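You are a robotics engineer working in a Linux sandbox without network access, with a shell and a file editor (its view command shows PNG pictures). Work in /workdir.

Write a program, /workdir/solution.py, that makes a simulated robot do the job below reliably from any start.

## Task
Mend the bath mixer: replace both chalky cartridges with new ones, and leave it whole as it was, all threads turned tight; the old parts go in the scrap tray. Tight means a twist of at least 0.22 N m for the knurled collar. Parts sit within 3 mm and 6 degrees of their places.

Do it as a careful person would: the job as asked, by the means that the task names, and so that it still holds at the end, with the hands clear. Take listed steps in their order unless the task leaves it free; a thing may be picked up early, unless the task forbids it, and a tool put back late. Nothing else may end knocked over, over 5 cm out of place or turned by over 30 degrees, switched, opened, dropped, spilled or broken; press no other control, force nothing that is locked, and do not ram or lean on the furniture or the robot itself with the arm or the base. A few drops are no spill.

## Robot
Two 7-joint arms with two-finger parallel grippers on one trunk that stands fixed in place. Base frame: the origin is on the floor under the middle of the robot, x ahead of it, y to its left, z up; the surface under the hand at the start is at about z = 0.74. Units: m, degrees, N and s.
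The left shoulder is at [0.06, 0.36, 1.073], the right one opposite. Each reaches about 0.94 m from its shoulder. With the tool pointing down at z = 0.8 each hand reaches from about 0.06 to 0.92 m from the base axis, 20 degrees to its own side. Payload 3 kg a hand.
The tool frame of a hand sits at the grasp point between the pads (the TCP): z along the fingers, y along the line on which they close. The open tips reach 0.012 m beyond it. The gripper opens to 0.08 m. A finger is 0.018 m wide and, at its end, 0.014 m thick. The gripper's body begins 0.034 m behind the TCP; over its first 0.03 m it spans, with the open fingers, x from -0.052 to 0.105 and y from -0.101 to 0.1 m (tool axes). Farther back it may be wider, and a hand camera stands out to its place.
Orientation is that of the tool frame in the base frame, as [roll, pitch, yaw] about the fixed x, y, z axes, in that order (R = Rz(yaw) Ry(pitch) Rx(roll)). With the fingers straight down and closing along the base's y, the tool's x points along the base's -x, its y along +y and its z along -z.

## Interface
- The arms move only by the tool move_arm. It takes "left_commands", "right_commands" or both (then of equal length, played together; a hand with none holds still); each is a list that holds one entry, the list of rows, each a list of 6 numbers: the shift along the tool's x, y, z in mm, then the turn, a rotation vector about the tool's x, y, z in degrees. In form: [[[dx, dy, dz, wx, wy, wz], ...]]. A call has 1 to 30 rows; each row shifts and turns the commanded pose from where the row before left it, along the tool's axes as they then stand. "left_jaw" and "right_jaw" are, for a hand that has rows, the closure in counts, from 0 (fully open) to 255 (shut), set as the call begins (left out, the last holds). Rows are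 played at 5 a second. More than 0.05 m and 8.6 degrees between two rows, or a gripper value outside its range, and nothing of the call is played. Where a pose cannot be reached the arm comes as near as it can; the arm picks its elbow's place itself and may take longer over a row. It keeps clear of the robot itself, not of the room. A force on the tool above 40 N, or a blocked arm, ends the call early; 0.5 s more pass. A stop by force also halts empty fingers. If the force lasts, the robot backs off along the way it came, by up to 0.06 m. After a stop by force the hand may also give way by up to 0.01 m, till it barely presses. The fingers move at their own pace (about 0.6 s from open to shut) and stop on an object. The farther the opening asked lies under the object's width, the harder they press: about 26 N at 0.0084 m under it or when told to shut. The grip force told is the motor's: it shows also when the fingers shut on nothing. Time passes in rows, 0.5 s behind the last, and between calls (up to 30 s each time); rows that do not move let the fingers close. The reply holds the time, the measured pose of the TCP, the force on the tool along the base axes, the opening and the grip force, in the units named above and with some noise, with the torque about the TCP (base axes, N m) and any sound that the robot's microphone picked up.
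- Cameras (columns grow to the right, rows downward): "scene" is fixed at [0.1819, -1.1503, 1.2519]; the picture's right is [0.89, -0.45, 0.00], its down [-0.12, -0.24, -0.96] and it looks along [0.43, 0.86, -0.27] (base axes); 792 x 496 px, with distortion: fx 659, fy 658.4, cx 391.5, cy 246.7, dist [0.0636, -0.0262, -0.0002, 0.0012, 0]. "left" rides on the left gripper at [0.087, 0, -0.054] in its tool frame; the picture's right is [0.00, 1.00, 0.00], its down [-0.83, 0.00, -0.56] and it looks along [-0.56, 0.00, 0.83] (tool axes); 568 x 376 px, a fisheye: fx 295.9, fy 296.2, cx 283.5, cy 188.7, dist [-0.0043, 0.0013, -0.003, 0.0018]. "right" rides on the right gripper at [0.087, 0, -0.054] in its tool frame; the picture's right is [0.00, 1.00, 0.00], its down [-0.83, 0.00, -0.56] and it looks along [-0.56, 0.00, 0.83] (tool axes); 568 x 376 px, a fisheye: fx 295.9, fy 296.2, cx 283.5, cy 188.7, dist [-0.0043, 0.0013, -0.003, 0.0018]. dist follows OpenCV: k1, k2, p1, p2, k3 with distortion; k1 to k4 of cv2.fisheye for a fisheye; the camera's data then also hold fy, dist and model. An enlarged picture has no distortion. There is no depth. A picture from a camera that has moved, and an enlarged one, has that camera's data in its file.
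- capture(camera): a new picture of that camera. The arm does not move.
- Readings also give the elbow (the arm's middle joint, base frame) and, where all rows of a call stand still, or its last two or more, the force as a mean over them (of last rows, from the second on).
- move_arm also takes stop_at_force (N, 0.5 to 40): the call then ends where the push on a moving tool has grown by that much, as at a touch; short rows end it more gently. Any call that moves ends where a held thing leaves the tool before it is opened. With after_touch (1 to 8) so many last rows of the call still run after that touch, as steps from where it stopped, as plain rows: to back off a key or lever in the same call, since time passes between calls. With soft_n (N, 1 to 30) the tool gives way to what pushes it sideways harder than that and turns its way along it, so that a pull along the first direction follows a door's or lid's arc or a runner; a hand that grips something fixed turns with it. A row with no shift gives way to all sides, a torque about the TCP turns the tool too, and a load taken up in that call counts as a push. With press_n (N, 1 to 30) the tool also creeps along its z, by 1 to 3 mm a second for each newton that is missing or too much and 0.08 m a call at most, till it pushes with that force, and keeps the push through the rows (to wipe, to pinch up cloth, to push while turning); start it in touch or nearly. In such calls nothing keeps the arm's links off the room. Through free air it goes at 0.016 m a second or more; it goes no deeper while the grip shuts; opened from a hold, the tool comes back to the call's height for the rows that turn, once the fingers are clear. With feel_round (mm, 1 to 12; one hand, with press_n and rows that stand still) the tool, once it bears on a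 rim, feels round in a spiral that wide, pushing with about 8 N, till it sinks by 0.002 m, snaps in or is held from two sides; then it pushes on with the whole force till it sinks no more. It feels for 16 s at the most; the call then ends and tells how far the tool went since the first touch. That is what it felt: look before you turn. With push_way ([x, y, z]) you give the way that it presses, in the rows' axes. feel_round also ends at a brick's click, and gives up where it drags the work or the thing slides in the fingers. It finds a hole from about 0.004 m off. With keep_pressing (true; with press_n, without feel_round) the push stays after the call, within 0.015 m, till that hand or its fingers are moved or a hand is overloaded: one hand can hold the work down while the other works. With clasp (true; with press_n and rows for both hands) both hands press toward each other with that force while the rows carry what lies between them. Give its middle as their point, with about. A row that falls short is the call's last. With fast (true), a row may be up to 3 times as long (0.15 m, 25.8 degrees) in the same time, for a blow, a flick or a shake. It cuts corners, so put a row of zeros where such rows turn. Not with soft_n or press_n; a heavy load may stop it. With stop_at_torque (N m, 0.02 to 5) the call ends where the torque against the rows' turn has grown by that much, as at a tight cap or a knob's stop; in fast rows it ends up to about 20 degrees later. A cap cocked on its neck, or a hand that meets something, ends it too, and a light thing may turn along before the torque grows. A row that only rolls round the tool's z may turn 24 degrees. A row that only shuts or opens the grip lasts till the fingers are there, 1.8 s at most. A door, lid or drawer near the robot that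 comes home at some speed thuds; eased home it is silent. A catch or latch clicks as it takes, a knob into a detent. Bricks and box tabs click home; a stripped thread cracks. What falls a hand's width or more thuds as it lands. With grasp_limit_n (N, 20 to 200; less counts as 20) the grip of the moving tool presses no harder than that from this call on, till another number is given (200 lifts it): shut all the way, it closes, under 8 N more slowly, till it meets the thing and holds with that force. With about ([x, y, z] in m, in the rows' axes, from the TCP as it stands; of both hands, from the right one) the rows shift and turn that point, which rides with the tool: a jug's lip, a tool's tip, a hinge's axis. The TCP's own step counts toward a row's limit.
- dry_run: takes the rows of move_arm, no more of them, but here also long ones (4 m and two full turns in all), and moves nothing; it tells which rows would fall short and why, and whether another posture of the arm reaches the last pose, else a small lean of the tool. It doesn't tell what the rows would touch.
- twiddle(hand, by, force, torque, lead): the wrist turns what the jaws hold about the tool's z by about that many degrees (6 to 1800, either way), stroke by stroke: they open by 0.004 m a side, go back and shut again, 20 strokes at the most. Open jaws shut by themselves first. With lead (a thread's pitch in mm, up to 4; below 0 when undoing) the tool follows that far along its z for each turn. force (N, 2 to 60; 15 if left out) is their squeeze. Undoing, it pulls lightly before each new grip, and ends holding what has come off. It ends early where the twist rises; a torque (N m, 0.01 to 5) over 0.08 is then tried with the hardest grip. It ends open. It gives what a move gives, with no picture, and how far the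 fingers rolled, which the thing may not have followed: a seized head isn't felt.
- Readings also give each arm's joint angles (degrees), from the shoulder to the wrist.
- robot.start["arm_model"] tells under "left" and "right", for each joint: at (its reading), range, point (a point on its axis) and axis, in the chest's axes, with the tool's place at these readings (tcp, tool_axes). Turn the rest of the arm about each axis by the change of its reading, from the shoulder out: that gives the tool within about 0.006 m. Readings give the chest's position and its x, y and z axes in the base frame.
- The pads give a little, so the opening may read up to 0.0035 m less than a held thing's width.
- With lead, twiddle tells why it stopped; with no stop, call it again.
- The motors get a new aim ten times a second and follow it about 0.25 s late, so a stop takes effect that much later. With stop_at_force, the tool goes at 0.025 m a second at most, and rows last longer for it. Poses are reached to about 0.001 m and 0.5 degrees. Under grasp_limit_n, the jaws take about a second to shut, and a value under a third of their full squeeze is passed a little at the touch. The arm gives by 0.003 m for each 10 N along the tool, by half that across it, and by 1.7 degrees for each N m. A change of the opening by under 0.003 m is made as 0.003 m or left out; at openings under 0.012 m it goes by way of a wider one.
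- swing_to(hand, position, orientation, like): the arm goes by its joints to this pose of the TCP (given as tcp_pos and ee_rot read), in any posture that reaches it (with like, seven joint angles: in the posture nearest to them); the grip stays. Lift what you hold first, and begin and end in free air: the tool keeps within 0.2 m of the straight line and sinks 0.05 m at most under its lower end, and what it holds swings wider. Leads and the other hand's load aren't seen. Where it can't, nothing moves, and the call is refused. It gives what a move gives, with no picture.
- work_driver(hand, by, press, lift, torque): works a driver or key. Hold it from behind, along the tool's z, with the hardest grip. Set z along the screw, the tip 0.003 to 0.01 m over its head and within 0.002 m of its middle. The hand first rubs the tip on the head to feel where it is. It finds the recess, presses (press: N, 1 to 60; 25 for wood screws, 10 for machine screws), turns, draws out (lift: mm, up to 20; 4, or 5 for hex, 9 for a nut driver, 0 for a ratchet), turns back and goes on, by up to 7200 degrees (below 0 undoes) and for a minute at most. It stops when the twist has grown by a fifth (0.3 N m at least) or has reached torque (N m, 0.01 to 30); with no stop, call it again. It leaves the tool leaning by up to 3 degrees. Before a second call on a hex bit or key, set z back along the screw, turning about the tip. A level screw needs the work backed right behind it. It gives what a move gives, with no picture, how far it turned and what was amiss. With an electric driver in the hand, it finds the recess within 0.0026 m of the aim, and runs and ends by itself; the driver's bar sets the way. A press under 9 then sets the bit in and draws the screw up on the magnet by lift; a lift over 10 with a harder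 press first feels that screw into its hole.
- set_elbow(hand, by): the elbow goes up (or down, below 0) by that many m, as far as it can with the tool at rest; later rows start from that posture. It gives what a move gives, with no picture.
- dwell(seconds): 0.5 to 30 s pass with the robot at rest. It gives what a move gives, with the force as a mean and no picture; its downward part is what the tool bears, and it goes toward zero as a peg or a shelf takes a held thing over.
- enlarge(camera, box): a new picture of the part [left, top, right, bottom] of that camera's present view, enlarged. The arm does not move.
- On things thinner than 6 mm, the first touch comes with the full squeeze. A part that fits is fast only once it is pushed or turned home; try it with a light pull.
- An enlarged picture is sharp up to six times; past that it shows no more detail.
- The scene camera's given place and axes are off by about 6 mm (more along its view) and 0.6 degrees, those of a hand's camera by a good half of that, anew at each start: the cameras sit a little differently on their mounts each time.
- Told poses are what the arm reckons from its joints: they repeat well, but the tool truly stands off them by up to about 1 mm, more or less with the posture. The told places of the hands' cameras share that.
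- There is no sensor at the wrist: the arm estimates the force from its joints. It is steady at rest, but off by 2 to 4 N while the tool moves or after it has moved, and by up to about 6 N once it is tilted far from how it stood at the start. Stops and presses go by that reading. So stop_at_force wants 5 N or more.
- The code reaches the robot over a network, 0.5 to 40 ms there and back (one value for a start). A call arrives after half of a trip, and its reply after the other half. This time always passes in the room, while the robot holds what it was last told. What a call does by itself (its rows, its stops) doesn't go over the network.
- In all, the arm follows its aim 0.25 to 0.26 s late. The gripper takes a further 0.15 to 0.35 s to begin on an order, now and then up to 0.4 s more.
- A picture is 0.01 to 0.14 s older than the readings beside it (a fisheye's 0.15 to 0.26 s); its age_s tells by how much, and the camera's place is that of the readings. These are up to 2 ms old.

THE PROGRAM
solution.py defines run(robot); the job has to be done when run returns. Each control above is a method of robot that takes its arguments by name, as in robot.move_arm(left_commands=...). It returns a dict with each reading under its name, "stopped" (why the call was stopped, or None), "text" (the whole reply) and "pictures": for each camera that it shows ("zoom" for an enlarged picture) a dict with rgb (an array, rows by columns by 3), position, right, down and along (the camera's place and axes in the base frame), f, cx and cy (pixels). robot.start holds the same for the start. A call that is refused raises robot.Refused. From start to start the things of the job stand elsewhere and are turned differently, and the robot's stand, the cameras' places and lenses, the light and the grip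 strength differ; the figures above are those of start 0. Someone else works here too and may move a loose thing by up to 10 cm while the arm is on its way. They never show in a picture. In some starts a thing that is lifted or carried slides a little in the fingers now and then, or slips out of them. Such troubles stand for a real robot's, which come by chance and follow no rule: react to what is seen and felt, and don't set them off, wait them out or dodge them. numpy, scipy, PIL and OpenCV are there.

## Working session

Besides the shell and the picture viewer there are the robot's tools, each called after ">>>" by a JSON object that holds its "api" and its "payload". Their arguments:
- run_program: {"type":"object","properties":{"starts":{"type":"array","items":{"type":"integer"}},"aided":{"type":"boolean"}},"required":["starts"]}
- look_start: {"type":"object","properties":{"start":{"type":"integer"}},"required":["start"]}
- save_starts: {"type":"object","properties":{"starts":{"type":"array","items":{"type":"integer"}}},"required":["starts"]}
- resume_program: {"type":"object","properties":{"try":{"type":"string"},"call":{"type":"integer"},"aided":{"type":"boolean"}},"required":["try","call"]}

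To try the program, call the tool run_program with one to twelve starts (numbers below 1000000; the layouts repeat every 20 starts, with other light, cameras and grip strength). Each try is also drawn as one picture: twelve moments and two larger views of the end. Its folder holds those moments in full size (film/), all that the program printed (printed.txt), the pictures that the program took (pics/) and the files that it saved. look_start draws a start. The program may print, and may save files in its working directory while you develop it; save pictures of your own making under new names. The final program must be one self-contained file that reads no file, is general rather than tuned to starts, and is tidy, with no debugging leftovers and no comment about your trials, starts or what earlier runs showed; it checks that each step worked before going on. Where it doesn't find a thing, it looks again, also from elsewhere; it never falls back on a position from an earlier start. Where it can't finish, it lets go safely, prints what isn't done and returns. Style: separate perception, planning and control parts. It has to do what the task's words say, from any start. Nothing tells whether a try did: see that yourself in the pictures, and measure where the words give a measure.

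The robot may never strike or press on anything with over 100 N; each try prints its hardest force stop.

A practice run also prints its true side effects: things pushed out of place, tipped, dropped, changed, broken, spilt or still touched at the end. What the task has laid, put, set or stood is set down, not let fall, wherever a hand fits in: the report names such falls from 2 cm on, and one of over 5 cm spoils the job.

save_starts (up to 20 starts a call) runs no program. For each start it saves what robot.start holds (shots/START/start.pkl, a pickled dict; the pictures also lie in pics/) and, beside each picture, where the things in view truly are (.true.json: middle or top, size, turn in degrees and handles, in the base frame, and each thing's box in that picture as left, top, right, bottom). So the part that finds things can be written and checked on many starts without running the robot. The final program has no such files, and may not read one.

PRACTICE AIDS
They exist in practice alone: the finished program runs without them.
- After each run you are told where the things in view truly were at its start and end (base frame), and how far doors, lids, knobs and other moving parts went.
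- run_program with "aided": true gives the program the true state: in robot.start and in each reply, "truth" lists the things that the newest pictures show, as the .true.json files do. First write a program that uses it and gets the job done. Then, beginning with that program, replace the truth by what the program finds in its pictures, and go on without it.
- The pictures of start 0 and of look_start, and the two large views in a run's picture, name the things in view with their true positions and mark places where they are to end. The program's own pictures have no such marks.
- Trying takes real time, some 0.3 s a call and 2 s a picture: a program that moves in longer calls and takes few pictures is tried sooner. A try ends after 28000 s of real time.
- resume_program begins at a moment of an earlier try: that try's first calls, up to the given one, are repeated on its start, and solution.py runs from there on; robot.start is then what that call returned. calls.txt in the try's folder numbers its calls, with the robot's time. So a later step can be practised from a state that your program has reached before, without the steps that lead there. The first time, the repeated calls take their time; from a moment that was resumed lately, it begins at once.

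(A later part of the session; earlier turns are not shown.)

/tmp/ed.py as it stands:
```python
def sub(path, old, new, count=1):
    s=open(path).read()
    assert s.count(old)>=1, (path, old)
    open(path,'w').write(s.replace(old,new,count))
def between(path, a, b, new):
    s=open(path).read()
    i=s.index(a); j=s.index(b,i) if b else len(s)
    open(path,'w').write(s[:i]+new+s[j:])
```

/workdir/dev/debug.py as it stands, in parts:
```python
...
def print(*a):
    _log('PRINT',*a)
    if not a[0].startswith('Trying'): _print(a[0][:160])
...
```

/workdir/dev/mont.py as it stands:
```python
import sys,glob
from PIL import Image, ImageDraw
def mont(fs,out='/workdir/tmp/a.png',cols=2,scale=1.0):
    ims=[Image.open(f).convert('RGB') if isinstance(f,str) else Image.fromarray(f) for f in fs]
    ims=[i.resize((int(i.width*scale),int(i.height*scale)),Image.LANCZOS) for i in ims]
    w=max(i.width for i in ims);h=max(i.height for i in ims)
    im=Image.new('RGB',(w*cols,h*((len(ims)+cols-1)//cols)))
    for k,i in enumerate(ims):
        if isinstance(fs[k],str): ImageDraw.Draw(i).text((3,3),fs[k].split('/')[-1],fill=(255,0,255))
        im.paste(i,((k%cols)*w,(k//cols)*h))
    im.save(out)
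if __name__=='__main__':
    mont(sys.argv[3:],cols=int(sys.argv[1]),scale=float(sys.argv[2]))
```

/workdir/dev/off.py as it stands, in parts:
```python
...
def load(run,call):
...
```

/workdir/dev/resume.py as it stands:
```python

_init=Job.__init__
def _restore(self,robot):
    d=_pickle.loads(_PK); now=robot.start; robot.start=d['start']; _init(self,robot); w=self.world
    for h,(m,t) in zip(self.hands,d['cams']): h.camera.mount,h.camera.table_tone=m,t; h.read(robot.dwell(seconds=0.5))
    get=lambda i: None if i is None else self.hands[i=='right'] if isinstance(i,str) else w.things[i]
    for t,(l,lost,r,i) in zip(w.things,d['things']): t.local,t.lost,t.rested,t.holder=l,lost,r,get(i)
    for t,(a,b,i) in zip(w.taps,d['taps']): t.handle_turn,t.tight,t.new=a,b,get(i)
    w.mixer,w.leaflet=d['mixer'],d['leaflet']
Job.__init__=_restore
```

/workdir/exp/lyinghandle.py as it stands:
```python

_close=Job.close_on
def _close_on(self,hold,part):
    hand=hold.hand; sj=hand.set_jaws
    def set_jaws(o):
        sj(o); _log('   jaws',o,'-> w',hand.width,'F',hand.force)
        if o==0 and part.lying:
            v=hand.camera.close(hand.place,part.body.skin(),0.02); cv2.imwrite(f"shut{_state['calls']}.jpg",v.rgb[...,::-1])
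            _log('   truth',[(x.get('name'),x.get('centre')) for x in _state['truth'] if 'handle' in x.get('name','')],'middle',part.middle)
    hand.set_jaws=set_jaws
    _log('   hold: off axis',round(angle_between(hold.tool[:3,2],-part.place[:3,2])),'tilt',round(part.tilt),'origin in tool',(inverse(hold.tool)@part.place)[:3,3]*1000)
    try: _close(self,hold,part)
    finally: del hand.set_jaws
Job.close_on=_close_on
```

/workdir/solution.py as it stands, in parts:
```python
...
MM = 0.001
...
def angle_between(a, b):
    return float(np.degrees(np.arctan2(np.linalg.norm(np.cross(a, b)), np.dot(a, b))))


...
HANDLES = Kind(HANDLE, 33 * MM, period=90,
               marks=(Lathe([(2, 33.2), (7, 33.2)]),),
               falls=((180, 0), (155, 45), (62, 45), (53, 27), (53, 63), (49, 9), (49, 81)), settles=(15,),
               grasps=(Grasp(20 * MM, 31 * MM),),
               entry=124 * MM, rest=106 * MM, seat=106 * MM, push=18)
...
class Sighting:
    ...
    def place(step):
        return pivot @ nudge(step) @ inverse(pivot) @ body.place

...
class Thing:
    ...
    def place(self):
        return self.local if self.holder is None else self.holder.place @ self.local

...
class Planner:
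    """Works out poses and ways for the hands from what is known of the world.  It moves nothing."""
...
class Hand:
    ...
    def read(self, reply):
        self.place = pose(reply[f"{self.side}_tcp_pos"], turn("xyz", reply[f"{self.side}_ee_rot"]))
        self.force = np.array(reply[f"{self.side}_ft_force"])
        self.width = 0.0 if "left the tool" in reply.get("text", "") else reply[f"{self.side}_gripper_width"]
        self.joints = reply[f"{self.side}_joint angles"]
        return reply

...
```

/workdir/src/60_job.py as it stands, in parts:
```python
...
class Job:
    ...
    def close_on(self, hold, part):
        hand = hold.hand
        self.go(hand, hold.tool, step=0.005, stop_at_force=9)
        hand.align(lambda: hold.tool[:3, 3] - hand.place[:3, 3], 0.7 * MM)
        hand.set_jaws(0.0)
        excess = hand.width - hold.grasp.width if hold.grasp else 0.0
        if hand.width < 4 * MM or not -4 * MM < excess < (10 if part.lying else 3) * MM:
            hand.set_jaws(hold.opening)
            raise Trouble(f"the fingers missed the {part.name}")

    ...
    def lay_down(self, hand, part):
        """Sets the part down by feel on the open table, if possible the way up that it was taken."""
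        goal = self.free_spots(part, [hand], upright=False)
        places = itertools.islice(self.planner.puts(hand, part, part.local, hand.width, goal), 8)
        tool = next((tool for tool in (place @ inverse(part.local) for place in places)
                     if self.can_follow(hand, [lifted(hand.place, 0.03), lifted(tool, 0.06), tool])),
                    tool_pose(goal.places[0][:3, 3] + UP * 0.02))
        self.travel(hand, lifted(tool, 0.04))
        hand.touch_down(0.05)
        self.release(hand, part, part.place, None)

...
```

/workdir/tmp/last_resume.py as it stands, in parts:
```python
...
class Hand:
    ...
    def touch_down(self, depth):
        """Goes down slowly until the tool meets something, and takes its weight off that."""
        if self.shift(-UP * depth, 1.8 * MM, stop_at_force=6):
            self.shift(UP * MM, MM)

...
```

```bash
cd /workdir && cp solution.py tmp/last_resume.py && cp final_040.py solution.py && grep -v "take_stock\|   lost\|recognise\|\] pick\|\] plan" runs/044_start455/log.txt | cut -c1-200 | head -120; ls runs/044_start455/shut*
```

```text
[3 t1464]    -> left [0.479 0.12  0.76 ] yaw -0 lean 0 0.02 0.055 None
[9 t1470] PRINT Trying again, as the hot handle has moved.
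[9 t1470] find_again ['hot handle']
[20 t1500]    -> left [0.4793 0.2223 0.7606] yaw -82 lean 30 0.02 0.055 None
[26 t1516]   fit13 check hot handle sup 0.68 [0.4816 0.2063 0.7503] tilt 61.1 yaw 162 moved [-0.2  1.3 -0.7] err [0.5 0.6 0.2] 1.0s
[27 t1518]    hold: off axis 31 tilt 61 origin in tool [-10.3405   0.0127  17.1194]
[28 t1522]    move_arm left {'stop_at_force': 9} p [0.4787, 0.2227, 0.7598] [179.7, 30.0, 98.1] F [3.2, 1.4, -1.4] T [-0.14, 0.34, 0.18] w 0.0559 g 0.1  []
[30 t1525]    jaws 0.0 -> w 0.0246 F [ 3.3  1.6 -2. ]
[31 t1525]    truth [('hot tap handle', [0.478, 0.228, 0.762]), ('cold tap handle', [0.48, -0.179, 0.757])] middle [0.4795 0.2206 0.7589]
[32 t1527]    jaws 0.055 -> w 0.0546 F [ 3.4  1.6 -2. ]
[32 t1527] PRINT Trying again, as the fingers missed the hot handle.
[33 t1527]    -> left [0.4791 0.2236 0.7606] yaw -82 lean 6 0.02 0.055 None
[39 t1537]   fit14 check hot handle sup 0.54 [0.482  0.2134 0.7503] tilt 61.3 yaw 163 moved [ 0.5  7.1 -0.6] err [-0.1 -0.3  0.2] 1.1s
[39 t1537]   fit15 check hot handle sup 0.54 [0.482  0.2134 0.7503] tilt 61.3 yaw 163 moved [ 0. -0. -0.] err [-0.1 -0.3  0.2] 0.7s
[40 t1539]    hold: off axis 55 tilt 61 origin in tool [-16.4354  -0.04    11.3962]
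[41 t1543]    move_arm left {'stop_at_force': 9} p [0.4793, 0.2311, 0.7613] [180.0, 6.2, 98.6] F [2.0, -0.6, -0.1] T [-0.16, 0.4, -0.05] w 0.0556 g 0.1  []
[43 t1546]    jaws 0.0 -> w 0.0236 F [ 2.3 -0.8  0.1]
[44 t1546]    truth [('hot tap handle', [0.477, 0.246, 0.758]), ('cold tap handle', [0.48, -0.179, 0.757])] middle [0.4799 0.2277 0.7589]
[45 t1548]    jaws 0.055 -> w 0.0546 F [ 2.4 -0.8  0.2]
[45 t1548] PRINT Trying again, as the fingers missed the hot handle.
[46 t1548]    -> left [0.4795 0.2308 0.7606] yaw -82 lean 30 0.02 0.055 None
[52 t1558]   fit16 check hot handle sup 0.11 [0.4726 0.2263 0.7515] tilt 62.2 yaw 156 moved [-7.9 13.1  0.5] err [-3.2 -5.1  1.2] 1.1s
[52 t1558] PRINT Trying again, as the hot handle has gone.
[52 t1558] find_again ['hot handle']
[65 t1581]    -> left [0.4762 0.2492 0.7617] yaw -81 lean 30 0.02 0.055 None
[71 t1598]   fit26 check hot handle sup 0.46 [0.4762 0.233  0.7504] tilt 60.1 yaw 158 moved [-0.5  1.5 -2.1] err [-0.   1.3  0.6] 1.0s
[71 t1598]   fit27 check hot handle sup 0.67 [0.479  0.233  0.7505] tilt 60.7 yaw 164 moved [ 1.5 -0.1  0.1] err [0.4 1.1 0.6] 0.6s
[72 t1600]    hold: off axis 31 tilt 61 origin in tool [-10.2918  -0.1354  17.1441]
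[73 t1604]    move_arm left {'stop_at_force': 9} p [0.4763, 0.2497, 0.7605] [180.0, 30.0, 99.9] F [2.5, 1.7, -1.8] T [-0.18, 0.25, 0.04] w 0.0556 g 0.0  []
[74 t1606]    jaws 0.0 -> w 0.0244 F [ 2.4  1.1 -1.6]
[75 t1606]    truth [('hot tap handle', [0.475, 0.252, 0.758]), ('cold tap handle', [0.48, -0.179, 0.757])] middle [0.4764 0.2471 0.759 ]
[76 t1608]    jaws 0.055 -> w 0.0544 F [ 2.3  1.  -1.5]
[76 t1608] PRINT Trying again, as the fingers missed the hot handle.
[77 t1608]    -> left [0.4759 0.2501 0.7607] yaw -80 lean 6 0.02 0.055 None
[84 t1618]   fit29 check hot handle sup 0.54 [0.4772 0.2373 0.7506] tilt 61.3 yaw 164 moved [-1.7  4.4 -0.3] err [-0.  -0.4  0.5] 1.1s
[84 t1618]   fit30 check hot handle sup 0.54 [0.4772 0.2373 0.7506] tilt 61.3 yaw 163 moved [-0. -0. -0.] err [-0.  -0.4  0.5] 0.7s
[85 t1621]    hold: off axis 55 tilt 61 origin in tool [-16.42    -0.0438  11.4183]
[86 t1624]    move_arm left {'stop_at_force': 9} p [0.4739, 0.2551, 0.7605] [180.0, 6.1, 99.3] F [3.0, -0.1, -0.1] T [0.06, 0.37, 0.13] w 0.0559 g 0.1  []
[88 t1627]    jaws 0.0 -> w 0.0238 F [ 2.4 -0.6  0.2]
[89 t1627]    truth [('hot tap handle', [0.473, 0.265, 0.758]), ('cold tap handle', [0.48, -0.179, 0.757])] middle [0.475  0.2516 0.7589]
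[90 t1629]    jaws 0.055 -> w 0.0548 F [ 2.4 -0.6  0.2]
[90 t1629] PRINT Trying again, as the fingers missed the hot handle.
[91 t1629]    -> left [0.4745 0.2546 0.7606] yaw -81 lean 30 0.02 0.055 None
[97 t1638]   fit31 check hot handle sup 0.24 [0.4779 0.2509 0.7511] tilt 60.9 yaw 168 moved [-0.8 13.3  0.1] err [ 1.5 -0.1  1.1] 1.0s
[97 t1638] PRINT Trying again, as the hot handle has gone.
[97 t1638] find_again ['hot handle']
[110 t1662]    -> left [0.473  0.2683 0.7606] yaw -83 lean 6 0.02 0.055 None
[117 t1678]   fit43 check hot handle sup 0.55 [0.4748 0.251  0.7501] tilt 61.3 yaw 162 moved [-0.5  0.1 -0.8] err [-0.   0.4  0. ] 1.0s
[117 t1678]   fit44 check hot handle sup 0.55 [0.4748 0.251  0.7501] tilt 61.3 yaw 162 moved [-0. -0. -0.] err [-0.   0.3  0. ] 0.6s
[118 t1681]    hold: off axis 55 tilt 61 origin in tool [-16.4417  -0.0437  11.3872]
[119 t1684]    move_arm left {'stop_at_force': 9} p [0.4727, 0.2686, 0.7604] [-179.8, 5.9, 97.0] F [2.1, 0.0, -1.4] T [-0.11, 0.49, 0.1] w 0.0558 g 0.0  []
[120 t1686]    jaws 0.0 -> w 0.0237 F [ 2.5 -0.1 -1.4]
[121 t1686]    truth [('hot tap handle', [0.471, 0.28, 0.758]), ('cold tap handle', [0.48, -0.179, 0.757])] middle [0.473  0.2653 0.7589]
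[122 t1688]    jaws 0.055 -> w 0.0548 F [ 2.2  0.1 -1.5]
[122 t1688] PRINT Trying again, as the fingers missed the hot handle.
[123 t1688]    -> left [0.4726 0.2684 0.7606] yaw -83 lean 30 0.02 0.055 None
[129 t1698]   fit45 check hot handle sup 0.23 [0.4707 0.2632 0.7502] tilt 61.1 yaw 153 moved [-1.  12.3 -0.7] err [ 0.2 -1.4  0.2] 1.0s
[129 t1698] PRINT Trying again, as the hot handle has gone.
[129 t1698] find_again ['hot handle']
[136 t1706]    -> left [0.4727 0.2823 0.7606] yaw -84 lean 30 0.02 0.055 None
[142 t1721]   fit50 check hot handle sup 0.70 [0.4729 0.2655 0.7503] tilt 61.2 yaw 160 moved [-1.5  0.7 -0.6] err [0.5 0.9 0.3] 1.0s
[143 t1723]    hold: off axis 31 tilt 61 origin in tool [-10.3583  -0.0101  17.1086]
[144 t1726]    move_arm left {'stop_at_force': 9} p [0.4704, 0.2826, 0.7604] [179.9, 30.1, 95.8] F [1.7, 1.2, -1.2] T [-0.13, 0.22, 0.13] w 0.0556 g 0.0  []
[148 t1731]    jaws 0.0 -> w 0.0246 F [ 1.3  0.4 -1.5]
[149 t1731]    truth [('hot tap handle', [0.471, 0.285, 0.759]), ('cold tap handle', [0.48, -0.179, 0.757])] middle [0.4715 0.2799 0.7589]
[150 t1733]    jaws 0.055 -> w 0.0546 F [ 1.3  0.4 -1.6]
[150 t1733] PRINT Trying again, as the fingers missed the hot handle.
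[150 t1733] PRINT Taking stock, as the hot handle did not get to its place.
[151 t1733]    -> left [0.4712 0.2829 0.7606] yaw -84 lean 6 0.02 0.055 None
[158 t1744]   fit52 check hot handle sup 0.53 [0.4725 0.2708 0.7504] tilt 61.3 yaw 160 moved [-0.4  5.3 -0.5] err [0.2 0.3 0.3] 1.1s
[158 t1744]   fit53 check hot handle sup 0.53 [0.4725 0.2708 0.7504] tilt 61.3 yaw 160 moved [ 0. -0. -0.] err [0.2 0.2 0.3] 0.7s
[159 t1747]    hold: off axis 55 tilt 61 origin in tool [-16.4415  -0.0331  11.3875]
[160 t1750]    move_arm left {'stop_at_force': 9} p [0.4711, 0.2881, 0.7603] [-179.8, 6.2, 95.2] F [1.6, 1.4, 0.0] T [-0.42, 0.22, 0.11] w 0.0556 g 0.0  []
[161 t1752]    jaws 0.0 -> w 0.024 F [ 1.6  1.5 -0.1]
[162 t1752]    truth [('hot tap handle', [0.47, 0.291, 0.758]), ('cold tap handle', [0.48, -0.179, 0.757])] middle [0.4712 0.2853 0.7589]
[163 t1754]    jaws 0.055 -> w 0.055 F [ 1.6  1.5 -0.2]
[163 t1754] PRINT Trying again, as the fingers missed the hot handle.
[164 t1754]    -> left [0.4709 0.2883 0.7606] yaw -85 lean 30 0.02 0.055 None
[171 t1764]   fit55 check hot handle sup 0.68 [0.472  0.2778 0.7505] tilt 61.2 yaw 159 moved [-0.5  6.9 -0.5] err [0.7 1.2 0.4] 1.0s
[172 t1766]    hold: off axis 31 tilt 61 origin in tool [-10.3716  -0.0096  17.1006]
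[173 t1769]    move_arm left {'stop_at_force': 9} p [0.4703, 0.2959, 0.7606] [179.9, 29.8, 95.0] F [2.3, 2.4, -1.7] T [-0.28, 0.38, -0.2] w 0.0559 g 0.1  []
[174 t1772]    jaws 0.0 -> w 0.025 F [ 1.7  2.  -1.4]
[175 t1772]    truth [('hot tap handle', [0.47, 0.299, 0.761]), ('cold tap handle', [0.48, -0.179, 0.757])] middle [0.4707 0.2922 0.7589]
[176 t1774]    jaws 0.055 -> w 0.055 F [ 1.7  2.  -1.4]
[176 t1774] PRINT Trying again, as the fingers missed the hot handle.
[177 t1774]    -> left [0.4705 0.2953 0.7606] yaw -85 lean 6 0.02 0.055 None
[186 t1794]   fit63 check hot handle sup 0.56 [0.4701 0.2886 0.751 ] tilt 62.4 yaw 159 moved [-1.9 10.8  0.1] err [0.3 0.2 0.7] 1.0s
[186 t1794]   fit64 check hot handle sup 0.56 [0.4701 0.2886 0.751 ] tilt 62.4 yaw 159 moved [-0. -0. -0.] err [0.3 0.2 0.7] 0.7s
[187 t1797]    hold: off axis 56 tilt 62 origin in tool [-16.6235  -0.0375  11.1189]
[188 t1800]    move_arm left {'stop_at_force': 9} p [0.4689, 0.3058, 0.7613] [-179.9, 6.0, 93.1] F [2.5, -0.2, -1.4] T [-0.14, 0.49, 0.25] w 0.0559 g 0.0  []
[190 t1803]    jaws 0.0 -> w 0.0238 F [ 2.3  0.7 -1.7]
[191 t1803]    truth [('hot tap handle', [0.468, 0.32, 0.758]), ('cold tap handle', [0.48, -0.179, 0.757])] middle [0.4693 0.3032 0.7589]
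[192 t1805]    jaws 0.055 -> w 0.0548 F [ 2.3  0.6 -1.6]
[192 t1805] PRINT Trying again, as the fingers missed the hot handle.
[193 t1805]    -> left [0.4693 0.3024 0.7589] yaw 3 lean 0 None 0.049 None
[198 t1812] PRINT Trying again, as the hot handle has moved.
[199 t1812]    -> left [0.4683 0.3229 0.7606] yaw -85 lean 30 0.02 0.055 None
[205 t1828]   fit68 check hot handle sup 0.69 [0.4693 0.306  0.7504] tilt 61.2 yaw 159 moved [-0.6  0.5 -0.5] err [-0.   0.4  0.3] 0.9s
[206 t1830]    hold: off axis 31 tilt 61 origin in tool [-10.3532   0.0002  17.1117]
[207 t1833]    move_arm left {'stop_at_force': 9} p [0.4672, 0.3246, 0.7602] [-179.9, 30.1, 95.2] F [2.0, 1.1, -2.4] T [-0.31, 0.31, -0.02] w 0.0558 g 0.1  []
[209 t1836]    jaws 0.0 -> w 0.0249 F [ 1.6  0.4 -2.3]
[210 t1836]    truth [('hot tap handle', [0.467, 0.327, 0.76]), ('cold tap handle', [0.48, -0.179, 0.757])] middle [0.468  0.3204 0.7589]
[211 t1838]    jaws 0.055 -> w 0.0549 F [ 1.7  0.5 -2.3]
[211 t1838] PRINT Trying again, as the fingers missed the hot handle.
[212 t1838]    -> left [0.4677 0.3234 0.7606] yaw -85 lean 6 0.02 0.055 None
[221 t1859]   fit76 check hot handle sup 0.55 [0.4679 0.3167 0.7505] tilt 62.5 yaw 158 moved [-1.3 10.7 -0.4] err [0.3 0.3 0.1] 1.1s
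[221 t1859]   fit77 check hot handle sup 0.55 [0.4679 0.3167 0.7505] tilt 62.4 yaw 158 moved [-0. -0. -0.] err [0.3 0.3 0.1] 0.7s
[222 t1862]    hold: off axis 56 tilt 62 origin in tool [-16.6232  -0.0332  11.1194]
[223 t1865]    move_arm left {'stop_at_force': 9} p [0.4673, 0.3339, 0.7606] [179.7, 5.9, 92.1] F [1.5, 0.7, -1.6] T [-0.02, 0.29, 0.13] w 0.0559 g 0.1  []
[224 t1867]    jaws 0.0 -> w 0.0238 F [ 1.4  1.2 -1.7]
[225 t1867]    truth [('hot tap handle', [0.467, 0.342, 0.758]), ('cold tap handle', [0.48, -0.179, 0.757])] middle [0.4673 0.3313 0.7589]
[226 t1869]    jaws 0.055 -> w 0.0548 F [ 1.4  1.2 -1.7]
[226 t1869] PRINT Trying again, as the fingers missed the hot handle.
[227 t1869]    -> left [0.4673 0.3305 0.7589] yaw 2 lean 0 None 0.049 None
[232 t1877] PRINT Trying again, as the hot handle has moved.
[233 t1877]    -> left [0.4674 0.3455 0.7606] yaw 92 lean 50 0.02 0.055 None
[238 t1892]   fit81 check hot handle sup 0.62 [0.4676 0.3287 0.7498] tilt 60.9 yaw 156 moved [-0.3  0.7 -1.1] err [ 0.2  1.1 -0.2] 0.9s
[239 t1894]    hold: off axis 11 tilt 61 origin in tool [ 3.7844 -0.0196 19.6387]
[240 t1897]    move_arm left {'stop_at_force': 9} p [0.4668, 0.3453, 0.7608] [180.0, -49.9, -88.2] F [1.7, 1.5, -1.3] T [-0.28, 0.22, 0.13] w 0.0558 g 0.1  []
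[242 t1900]    jaws 0.0 -> w 0.031 F [ 1.8  0.8 -0.4]
runs/044_start455/shut121.jpg
runs/044_start455/shut149.jpg
runs/044_start455/shut162.jpg
runs/044_start455/shut175.jpg
runs/044_start455/shut191.jpg
runs/044_start455/shut210.jpg
runs/044_start455/shut225.jpg
runs/044_start455/shut243.jpg
runs/044_start455/shut31.jpg
runs/044_start455/shut44.jpg
runs/044_start455/shut75.jpg
runs/044_start455/shut89.jpg
```

```bash
cd /workdir && grep -v "take_stock\|   lost\|recognise\|\] pick\|\] plan" runs/044_start455/log.txt | cut -c1-200 | sed -n 121,160p; cd runs/044_start455; python3 /workdir/dev/mont.py 3 0.7 shut31.jpg shut75.jpg shut175.jpg shut44.jpg shut162.jpg shut243.jpg; cd /workdir; grep -h "hot handle\|cold handle" runs/03[3-8]*/log.txt runs/02*/log.txt | grep -c "missed"; for f in runs/0[23]*/log.txt; do grep -A14 "plan \['\(hot\|cold\) handle" $f | grep "   ->\|missed\|check .* handle\|check_grip" | awk -v f=$f '/->/{l=$0} /check .* handle/{t=$0} /missed|check_grip/{ if(l!="" && l !~ /lean 0 0.02/){ match(l,/yaw.*/); a=substr(l,RSTART); match(t,/tilt [0-9.]+/); b=substr(t,RSTART,RLENGTH); match($0,/missed|sup [0-9.]+/); print f, a, b, substr($0,RSTART,RLENGTH)}; l=""}'; done | cut -c6-
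```

```text
[243 t1900]    truth [('hot tap handle', [0.467, 0.342, 0.758]), ('cold tap handle', [0.48, -0.179, 0.757])] middle [0.4672 0.3431 0.7589]
[245 t1902]   fit82 check_grip hot handle sup 0.61 [0.4677 0.3287 0.7696] tilt 58.2 yaw 153 moved [ 0.  -0.2 -0.9] err [0.3 0.7 0.3] 0.5s
[246 t1902] fit_on ['left', 'hot handle', 'hot tap']
[250 t1911]   fit83 check_grip hot handle sup 0.67 [0.6803 0.0432 0.8794] tilt 0.3 yaw -0 moved [ 0.  -0.5  0.1] err [ 0.4 -0.9  0.9] 0.4s
[250 t1911]   fit84 fit_tap hot tap sup 0.68 [0.6805 0.0441 0.7395] tilt 0.1 yaw 0 moved [ 0.1  0.1 -0.5] err  0.4s
[253 t1913]   fit85 check_grip hot handle sup 0.66 [0.6807 0.0437 0.8698] tilt 0.3 yaw -0 moved [-0.4  0.1 -0.2] err [ 0.6 -0.3  0.3] 0.4s
[253 t1913]   fit86 fit_tap hot tap sup 0.64 [0.6806 0.0444 0.7394] tilt 0.2 yaw 1 moved [ 0.3  0.1 -0.6] err  0.5s
[276 t1940] release ['left', 'hot handle', 'hot tap']
[280 t1944]   fit87 fit_tap hot tap sup 0.63 [0.6805 0.0446 0.7408] tilt 0.1 yaw -1 moved [0.2 0.1 0.8] err  1.0s
[280 t1944]   fit88 check_on_tap hot handle sup 0.64 [0.6807 0.0442 0.8465] tilt 0.4 yaw -0 moved [ 0.3 -0.3 -0.3] err [ 0.6 -0.7  1. ] 0.8s
[283 t1951]    -> right [ 0.4806 -0.1797  0.76  ] yaw 0 lean 0 0.02 0.055 None
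[288 t1960]   fit89 check cold handle sup 0.61 [ 0.48   -0.1804  0.7395] tilt 0.1 yaw -45 moved [-0.6 -0.8 -0.5] err [-0.  -1.4 -1. ] 1.1s
[289 t1962]    hold: off axis 0 tilt 0 origin in tool [ 0.  0. 20.]
[290 t1965]    move_arm right {'stop_at_force': 9} p [0.4803, -0.181, 0.7608] [179.9, 0.0, -179.6] F [-1.4, -0.6, -0.2] T [-0.07, -0.09, 0.0] w 0.0559 g 0.0  []
[293 t1969]    jaws 0.0 -> w 0.0304 F [-0.6 -0.1  0.3]
[295 t1971]   fit90 check_grip cold handle sup 0.66 [ 0.4802 -0.1812  0.7614] tilt 0.4 yaw -45 moved [ 0.3 -0.6  0.7] err [ 0.4 -1.2  0.9] 0.6s
[296 t1971] fit_on ['right', 'cold handle', 'cold tap']
[300 t1978]   fit91 check_grip cold handle sup 0.70 [ 0.6802 -0.1054  0.8808] tilt 0.1 yaw -0 moved [-0.1 -0.4 -0.2] err [ 0.2 -0.4  0.3] 0.4s
[300 t1978]   fit92 fit_tap cold tap sup 0.77 [ 0.6798 -0.1058  0.7402] tilt 0.5 yaw 0 moved [-0.8 -0.3  0.2] err  0.5s
[303 t1981]   fit93 check_grip cold handle sup 0.69 [ 0.681  -0.1066  0.8704] tilt 0.1 yaw -0 moved [ 0.4 -0.   0.3] err [ 0.  -0.6  0.9] 0.4s
[303 t1981]   fit94 fit_tap cold tap sup 0.78 [ 0.6799 -0.1055  0.7404] tilt 0.4 yaw 0 moved [-0.5  0.7  0.4] err  0.5s
[325 t2007] release ['right', 'cold handle', 'cold tap']
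[329 t2011]   fit95 fit_tap cold tap sup 0.73 [ 0.68   -0.1058  0.7409] tilt 0.4 yaw 0 moved [-0.5 -0.1  0.9] err  1.2s
[329 t2011]   fit96 check_on_tap cold handle sup 0.70 [ 0.6811 -0.1055  0.8467] tilt 0.2 yaw 1 moved [ 0.5  0.3 -0.2] err [ 0.1 -0.6  1.2] 0.9s
[329 t2011] inspect []
[333 t2016]   fit97 fit_tap cold tap sup 0.66 [ 0.6793 -0.1055  0.7406] tilt 0.3 yaw 0 moved [-1.3  0.3  0.6] err  1.2s
[333 t2016]   fit98 check_on_tap cold handle sup 0.67 [ 0.68   -0.1058  0.8465] tilt 0.2 yaw 1 moved [ 0.4 -0.   0.2] err [-0.9 -0.8  1. ] 0.8s
[334 t2016]   fit99 fit_tap cold tap sup 0.70 [ 0.6796 -0.1057  0.7402] tilt 0.1 yaw -0 moved [0.  0.1 0.2] err  1.4s
[334 t2016]   fit100 check_on_tap cold collar sup 0.74 [ 0.6795 -0.106   0.8117] tilt 0.7 yaw 120 moved [-0.2 -0.2 -1.1] err [-0.4 -0.9  0.2] 0.5s
[341 t2034]   fit101 fit_tap hot tap sup 0.56 [0.6804 0.0446 0.7402] tilt 0.1 yaw -0 moved [-0.   0.1  0.2] err  1.2s
[341 t2034]   fit102 check_on_tap hot handle sup 0.66 [0.6805 0.0442 0.8461] tilt 0.3 yaw -0 moved [ 0.2 -0.3  0.1] err [ 0.4 -0.9  0.6] 0.9s
[342 t2034]   fit103 fit_tap hot tap sup 0.57 [0.6804 0.0446 0.7402] tilt 0.1 yaw -0 moved [0.1 0.2 0.2] err  1.2s
[342 t2034]   fit104 check_on_tap hot collar sup 0.69 [0.6799 0.0445 0.8118] tilt 0.4 yaw -90 moved [-0.4 -0.  -1. ] err [-0.  -0.5  0.3] 0.5s
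[350 t2052] PRINT The mixer is mended.
[350 t2052] end cpu 164.017954802 real 1689.6973342895508 rss 238.984375
11
026_start15/log.txt yaw -49 lean 50 0.02 0.055 None tilt 61.2 sup 0.63
026_start15/log.txt yaw 176 lean 12 0.02 0.055 None tilt 61.3 missed
026_start15/log.txt yaw -184 lean 50 0.02 0.055 None tilt 61.1 sup 0.62
026_start18/log.txt yaw -70 lean 12 0.02 0.055 None tilt 61.3 missed
026_start18/log.txt yaw 111 lean 30 0.02 0.055 None tilt 61.2 sup 0.71
029_start4/log.txt yaw 22 lean 30 0.02 0.055 None tilt 62.2 missed
029_start4/log.txt yaw 195 lean 50 0.02 0.055 None tilt 62.3 sup 0.36
030_start4/log.txt yaw 22 lean 30 0.02 0.055 None tilt 63.0 sup 0.32
034_start47/log.txt yaw 86 lean 50 0.02 0.055 None tilt 62.3 sup 0.68
034_start47/log.txt yaw 129 lean 50 0.02 0.055 None tilt 62.5 sup 0.53
034_start50/log.txt yaw -85 lean 30 0.02 0.055 None tilt 61.0 sup 0.70
034_start50/log.txt yaw 182 lean 50 0.02 0.055 None tilt 62.4 sup 0.49
034_start50/log.txt yaw 39 lean 6 0.02 0.055 None tilt 0.3 sup 0.68
034_start59/log.txt yaw -57 lean 30 0.02 0.055 None tilt 0.0 missed
034_start59/log.txt yaw -57 lean 30 0.02 0.055 None tilt 0.1 missed
034_start59/log.txt yaw -59 lean 30 0.02 0.055 None tilt 0.1 missed
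034_start59/log.txt yaw -56 lean 12 0.02 0.055 None tilt 0.3 sup 0.66
034_start59/log.txt yaw 45 lean 6 0.02 0.055 None tilt 0.2 sup 0.66
037_start46/log.txt yaw -12 lean 50 0.02 0.055 None tilt 62.6 sup 0.54
038_start61/log.txt yaw 181 lean 50 0.02 0.055 None tilt 62.3 sup 0.52
038_start62/log.txt yaw 14 lean 30 0.02 0.055 None tilt 62.3 sup 0.41
038_start62/log.txt yaw 30 lean 6 0.02 0.055 None tilt 0.3 sup 0.66
038_start64/log.txt yaw -67 lean 30 0.02 0.055 None tilt 62.3 missed
038_start64/log.txt yaw -68 lean 30 0.02 0.055 None tilt 61.1 missed
038_start64/log.txt yaw -69 lean 30 0.02 0.055 None tilt 61.2 missed
038_start64/log.txt yaw -67 lean 30 0.02 0.055 None tilt 62.4 sup 0.18
038_start64/log.txt yaw -17 lean 50 0.02 0.055 None tilt 61.2 sup 0.63
038_start64/log.txt yaw -7 lean 6 0.02 0.055 None tilt 0.2 sup 0.63
038_start65/log.txt yaw -57 lean 50 0.02 0.055 None tilt 62.3 sup 0.57
```

View /workdir/tmp/a.png

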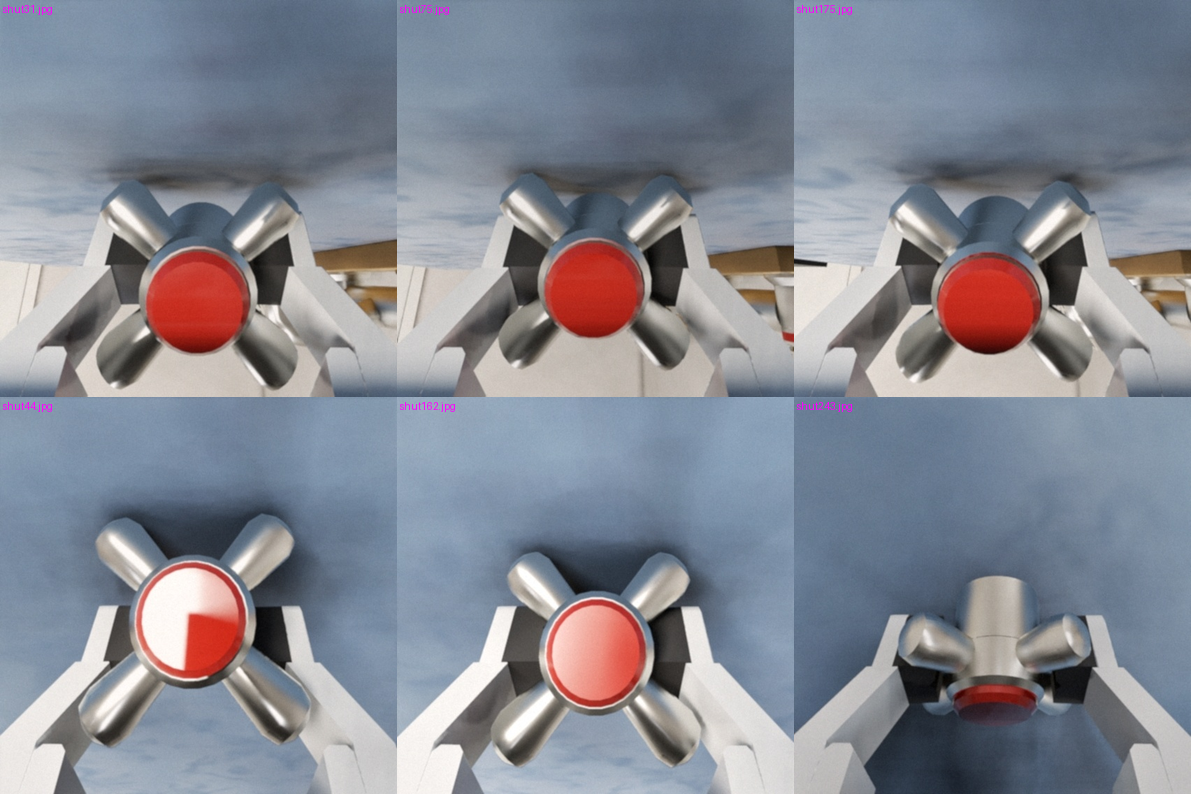

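```bash
cd /workdir && python3 - <<'E'
import sys; sys.path.insert(0,'/tmp')
from ed import *
sub('src/60_job.py','''        if hand.width < 4 * MM or not -4 * MM < excess < (10 if part.lying else 3) * MM:
''','''        fits = abs(excess) < 10 * MM if part.lying else -4 * MM < excess < 3 * MM
        if hand.width < 4 * MM or not fits:
''')
E
cat src/*.py dev/debug.py tmp/pk.py dev/resume.py exp/lyinghandle.py > solution.py; python3 -c "import runpy;runpy.run_path('solution.py')" && echo ok
python3 - <<'E'
import pickle,runpy,numpy as np
S=runpy.run_path('/workdir/final_040.py')
d=pickle.load(open('/workdir/runs/043_start455/state0571.pkl','rb'))
for s in('left','right'): r=S['Reach'](d['start'],s); print(s,r.easy_yaw,r.length)
E
```

```text
ok
left -57.17854084425017 0.7193502492001125
right 56.627081689417075 0.7193768863369948
```

>>> {"api": "resume_program", "payload": {"try": "042_start455", "call": 646, "aided": true}}

```text
start 455: the program ran to its end; ended at 1739 s after 164 calls; force stops 0; side effects: none; picture: runs/045_start455/film.png
truly, at the start (base frame, m): brass cartridge middle [0.754, -0.007, 0.772], turned -9.0 degrees; hot tap handle middle [0.68, 0.045, 0.863], turned -90.0 degrees; brass cartridge middle [0.592, 0.207, 0.772], turned -28.0 degrees; cold tap handle middle [0.68, -0.105, 0.863], turned -90.0 degrees; knurled collar middle [0.68, 0.045, 0.821], turned -90.0 degrees; knurled collar middle [0.68, -0.105, 0.821], turned -90.0 degrees; chalky cartridge middle [0.68, 0.045, 0.832], turned -90.0 degrees; chalky cartridge middle [0.68, -0.105, 0.832], turned -90.0 degrees; scrap tray top [0.68, -0.274, 0.744], turned -110.0 degrees; spares block middle [0.69, 0.24, 0.749], turned -90.0 degrees; leaflet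 middle [0.892, 0.037, 0.873], turned -91.0 degrees; scrap tray middle [0.68, -0.274, 0.752], turned -110.0 degrees
truly, at the end (base frame, m): brass cartridge middle [0.68, -0.105, 0.832], turned -7.0 degrees; hot tap handle middle [0.679, 0.045, 0.862], turned 90.0 degrees; brass cartridge middle [0.68, 0.045, 0.832], turned -30.0 degrees; cold tap handle middle [0.68, -0.105, 0.862], turned 0.0 degrees; knurled collar middle [0.68, 0.045, 0.821], turned 156.0 degrees; knurled collar middle [0.68, -0.105, 0.821], turned -77.0 degrees; chalky cartridge middle [0.704, -0.282, 0.776], turned -90.0 degrees; chalky cartridge middle [0.66, -0.27, 0.776], turned -89.0 degrees; scrap tray top [0.68, -0.274, 0.744], turned -110.0 degrees; scrap tray middle [0.68, -0.274, 0.752], turned -110.0 degrees
The mixer is mended.
```

```bash
cd /workdir && cp final_040.py solution.py && grep -v "take_stock\|   lost\|recognise\|\] pick\|\] plan" runs/045_start455/log.txt | cut -c1-200 | head -50
```

```text
[3 t1464]    -> left [0.479 0.12  0.76 ] yaw -0 lean 0 0.02 0.055 None
[8 t1470] PRINT Trying again, as the hot handle has moved.
[8 t1470] find_again ['hot handle']
[19 t1493]    -> left [0.4794 0.2227 0.7605] yaw -82 lean 30 0.02 0.055 None
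[25 t1510]   fit10 check hot handle sup 0.69 [0.4813 0.2064 0.75  ] tilt 61.1 yaw 162 moved [-0.5  1.  -0.9] err [ 0.3  0.7 -0. ] 1.0s
[26 t1512]    hold: off axis 31 tilt 61 origin in tool [-10.3546   0.0067  17.1108]
[27 t1515]    move_arm left {'stop_at_force': 9} p [0.4788, 0.2234, 0.761] [179.9, 30.1, 98.1] F [0.9, -0.3, -1.1] T [-0.26, -0.07, -0.01] w 0.0559 g 0.1  []
[28 t1517]    jaws 0.0 -> w 0.0313 F [ 1.  -0.4 -1.5]
[29 t1517]    truth [('hot tap handle', [0.479, 0.222, 0.76]), ('cold tap handle', [0.48, -0.179, 0.757])] middle [0.4793 0.2207 0.7589]
[31 t1519]   fit11 check_grip hot handle sup 0.31 [0.4811 0.2074 0.7716] tilt 60.7 yaw 163 moved [-0.1  0.7  1.4] err [ 0.7 -6.4 -1.3] 0.6s
[31 t1519]   fit12 check_grip hot handle sup 0.66 [0.4807 0.2138 0.7748] tilt 65.5 yaw 168 moved [-0.7  8.1  2.7] err [0.1 0.6 0.7] 1.1s
[31 t1519] hand_over ['left', 'hot handle', 'right']
[31 t1519] lay_down ['left', 'hot handle']
[35 t1534]    move_arm left {'stop_at_force': 6} p [0.4824, 0.2053, 0.7608] [179.7, 0.1, -179.8] F [2.0, -0.9, -2.2] T [0.19, 0.35, 0.13] w 0.0248 g 36.8  []
[35 t1534] release ['left', 'hot handle']
[39 t1538]   fit13 check hot handle sup 0.11 [0.4846 0.1988 0.7516] tilt 35.8 yaw -163 moved [-2.4 -1.3  0.5] err  1.1s
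[39 t1538] PRINT Trying again, as the hot handle is not where it was put.
[39 t1538] find_again ['hot handle']
[52 t1563]    -> left [0.4622 0.2048 0.7605] yaw -185 lean 50 0.02 0.055 None
[59 t1583]   fit23 check hot handle sup 0.60 [0.4788 0.2036 0.7503] tilt 62.0 yaw -120 moved [-1.1  0.2 -1. ] err [-0.8 -0.3  0.1] 1.0s
[60 t1585]    hold: off axis 12 tilt 62 origin in tool [ 4.1868 -0.0246 19.5567]
[61 t1588]    move_arm left {'stop_at_force': 9} p [0.4599, 0.2054, 0.7609] [-179.8, -49.9, -4.7] F [1.1, -0.4, -1.2] T [-0.27, 0.0, 0.21] w 0.0558 g 0.1  []
[65 t1593]    jaws 0.0 -> w 0.031 F [ 1.2  0.  -0.6]
[66 t1593]    truth [('hot tap handle', [0.465, 0.205, 0.758]), ('cold tap handle', [0.48, -0.179, 0.757])] middle [0.4642 0.2047 0.7588]
[68 t1595]   fit24 check_grip hot handle sup 0.51 [0.4792 0.2033 0.7701] tilt 59.5 yaw -122 moved [ 0.2 -0.8 -1. ] err [ 0.  -0.4  0.4] 0.6s
[68 t1595]   fit25 check_grip hot handle sup 0.42 [0.4793 0.2037 0.769 ] tilt 60.5 yaw -122 moved [ 0.4 -0.4 -2.1] err [ 0.  -0.1 -0.9] 1.2s
[69 t1595] fit_on ['left', 'hot handle', 'hot tap']
[73 t1606]   fit26 check_grip hot handle sup 0.65 [0.6798 0.0429 0.8799] tilt 0.3 yaw 1 moved [ 0.1 -0.4  0. ] err [-0.2 -0.   0.4] 0.4s
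[73 t1606]   fit27 fit_tap hot tap sup 0.65 [0.6806 0.0445 0.7395] tilt 0.1 yaw 0 moved [ 0.2  0.5 -0.5] err  0.5s
[76 t1609]   fit28 check_grip hot handle sup 0.65 [0.6807 0.045  0.8698] tilt 0.3 yaw -0 moved [-0.3 -0.1  0.2] err [-0.3 -0.9  0.3] 0.4s
[76 t1609]   fit29 fit_tap hot tap sup 0.65 [0.6806 0.0445 0.7397] tilt 0.2 yaw 1 moved [ 0.2 -0.1 -0.3] err  0.5s
[95 t1631] release ['left', 'hot handle', 'hot tap']
[99 t1636]   fit30 fit_tap hot tap sup 0.67 [0.6806 0.0435 0.7404] tilt 0.5 yaw -1 moved [ 0.3 -0.9  0.4] err  1.2s
[99 t1636]   fit31 check_on_tap hot handle sup 0.64 [0.6796 0.044  0.8465] tilt 0.5 yaw -0 moved [-0.2  0.1  0.1] err [ 0.5 -0.9  1. ] 0.9s
[102 t1643]    -> right [ 0.4806 -0.1797  0.76  ] yaw 0 lean 0 0.02 0.055 None
[107 t1652]   fit32 check cold handle sup 0.62 [ 0.4805 -0.1804  0.7408] tilt 0.1 yaw -45 moved [-0.1 -0.7  0.8] err [ 0.4 -1.3  0.3] 1.1s
[108 t1654]    hold: off axis 0 tilt 0 origin in tool [ 0.  0. 20.]
[109 t1657]    move_arm right {'stop_at_force': 9} p [0.4807, -0.1808, 0.7603] [179.8, 0.1, -179.6] F [0.2, -1.6, -0.8] T [0.15, 0.24, 0.2] w 0.0559 g 0.1  []
[110 t1659]    jaws 0.0 -> w 0.0304 F [ 0.2 -2.   0.2]
[112 t1661]   fit33 check_grip cold handle sup 0.65 [ 0.4808 -0.1812  0.7613] tilt 1.1 yaw -45 moved [ 0.1 -0.7  1.1] err [ 0.1 -1.3  0.8] 0.6s
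[113 t1661] fit_on ['right', 'cold handle', 'cold tap']
[117 t1668]   fit34 check_grip cold handle sup 0.69 [ 0.6808 -0.1053  0.8807] tilt 0.2 yaw -0 moved [ 0.2 -0.1 -0.2] err [ 0.8 -0.3  0.2] 0.4s
[117 t1668]   fit35 fit_tap cold tap sup 0.76 [ 0.6797 -0.1057  0.7402] tilt 0.5 yaw 0 moved [-0.9 -0.2  0.2] err  0.5s
[120 t1671]   fit36 check_grip cold handle sup 0.69 [ 0.6809 -0.1063  0.8702] tilt 0.3 yaw -0 moved [ 0.3 -0.2 -0.1] err [ 0.9 -0.3  0.7] 0.5s
[120 t1671]   fit37 fit_tap cold tap sup 0.78 [ 0.68   -0.1057  0.7402] tilt 0.4 yaw 0 moved [-0.3  0.4  0.2] err  0.5s
[139 t1694] release ['right', 'cold handle', 'cold tap']
[143 t1698]   fit38 fit_tap cold tap sup 0.75 [ 0.68   -0.1058  0.7405] tilt 0.4 yaw -0 moved [-0.6  0.2  0.5] err  1.4s
[143 t1698]   fit39 check_on_tap cold handle sup 0.70 [ 0.6808 -0.106   0.8465] tilt 0.2 yaw -0 moved [ 0.3 -0.   0. ] err [ 0.8 -1.1  1. ] 1.0s
[143 t1698] inspect []
[147 t1704]   fit40 fit_tap cold tap sup 0.66 [ 0.6799 -0.1052  0.7404] tilt 0.2 yaw -0 moved [-0.7  0.8  0.4] err  1.5s
```

```bash
cd /workdir && python3 - <<'E'
import sys; sys.path.insert(0,'/tmp')
from ed import *
sub('src/60_job.py','hand.touch_down(0.05)','hand.touch_down(0.06)')
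E
diff -r src src_bak_039; head -2 runs/044_start455/calls.txt; wc -l runs/044_start455/calls.txt; ls runs/044_start455/state* | tr '\n' ' '; sed -n 720,725p runs/044_start455/calls.txt
```

```text
diff -r src/60_job.py src_bak_039/60_job.py
225,226c225
<         fits = abs(excess) < 10 * MM if part.lying else -4 * MM < excess < 3 * MM
<         if hand.width < 4 * MM or not fits:
---
>         if hand.width < 4 * MM or not -4 * MM < excess < (10 if part.lying else 3) * MM:
370c369
<         hand.touch_down(0.06)
---
>         hand.touch_down(0.05)
1 1.0 s move_arm
2 2.9 s move_arm
996 runs/044_start455/calls.txt
runs/044_start455/state0002.pkl runs/044_start455/state0009.pkl runs/044_start455/state0019.pkl runs/044_start455/state0032.pkl runs/044_start455/state0045.pkl runs/044_start455/state0052.pkl runs/044_start455/state0064.pkl runs/044_start455/state0076.pkl runs/044_start455/state0090.pkl runs/044_start455/state0097.pkl runs/044_start455/state0109.pkl runs/044_start455/state0122.pkl runs/044_start455/state0129.pkl runs/044_start455/state0135.pkl runs/044_start455/state0150.pkl runs/044_start455/state0163.pkl runs/044_start455/state0176.pkl runs/044_start455/state0192.pkl runs/044_start455/state0198.pkl runs/044_start455/state0211.pkl runs/044_start455/state0226.pkl runs/044_start455/state0232.pkl runs/044_start455/state0280.pkl 720 1605.7 s move_arm
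721 1605.8 s enlarge
722 1607.7 s move_arm
723 1608.2 s dry_run
724 1610.5 s move_arm
725 1613.9 s move_arm
```

```bash
cd /workdir && cat > exp/lean6.py <<'E'

_holds=Planner.holds
def _h(self,hand,part):
    return (h for h in _holds(self,hand,part) if not (part.kind is HANDLES and part.lying and 20<angle_between(h.tool[:3,2],-part.place[:3,2])<52))
Planner.holds=_h
E
python3 -c "print('\\n_PK='+repr(open('runs/044_start455/state0076.pkl','rb').read()))" > tmp/pk.py
cat src/*.py dev/debug.py tmp/pk.py dev/resume.py exp/lyinghandle.py exp/lean6.py > solution.py; python3 -c "import runpy;runpy.run_path('solution.py')" && echo ok
```

```text
ok
```

>>> {"api": "resume_program", "payload": {"try": "044_start455", "call": 722, "aided": true}}

```text
start 455: the program ran to its end; ended at 1826 s after 148 calls; force stops 0; side effects: none; picture: runs/046_start455/film.png
truly, at the start (base frame, m): brass cartridge middle [0.754, -0.007, 0.772], turned -9.0 degrees; hot tap handle middle [0.68, 0.045, 0.863], turned -90.0 degrees; brass cartridge middle [0.592, 0.207, 0.772], turned -28.0 degrees; cold tap handle middle [0.68, -0.105, 0.863], turned -90.0 degrees; knurled collar middle [0.68, 0.045, 0.821], turned -90.0 degrees; knurled collar middle [0.68, -0.105, 0.821], turned -90.0 degrees; chalky cartridge middle [0.68, 0.045, 0.832], turned -90.0 degrees; chalky cartridge middle [0.68, -0.105, 0.832], turned -90.0 degrees; scrap tray top [0.68, -0.274, 0.744], turned -110.0 degrees; spares block middle [0.69, 0.24, 0.749], turned -90.0 degrees; leaflet middle [0.892, 0.037, 0.873], turned -91.0 degrees; scrap tray middle [0.68, -0.274, 0.752], turned -110.0 degrees
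truly, at the end (base frame, m): brass cartridge middle [0.68, -0.105, 0.832], turned -7.0 degrees; hot tap handle middle [0.68, 0.045, 0.862], turned 90.0 degrees; brass cartridge middle [0.68, 0.045, 0.832], turned -30.0 degrees; cold tap handle middle [0.681, -0.106, 0.862], turned 0.0 degrees; knurled collar middle [0.68, 0.045, 0.821], turned 156.0 degrees; knurled collar middle [0.68, -0.105, 0.821], turned -77.0 degrees; chalky cartridge middle [0.704, -0.282, 0.776], turned -90.0 degrees; chalky cartridge middle [0.66, -0.27, 0.776], turned -89.0 degrees; scrap tray top [0.68, -0.274, 0.744], turned -110.0 degrees; scrap tray middle [0.68, -0.274, 0.752], turned -110.0 degrees
The mixer is mended.
```

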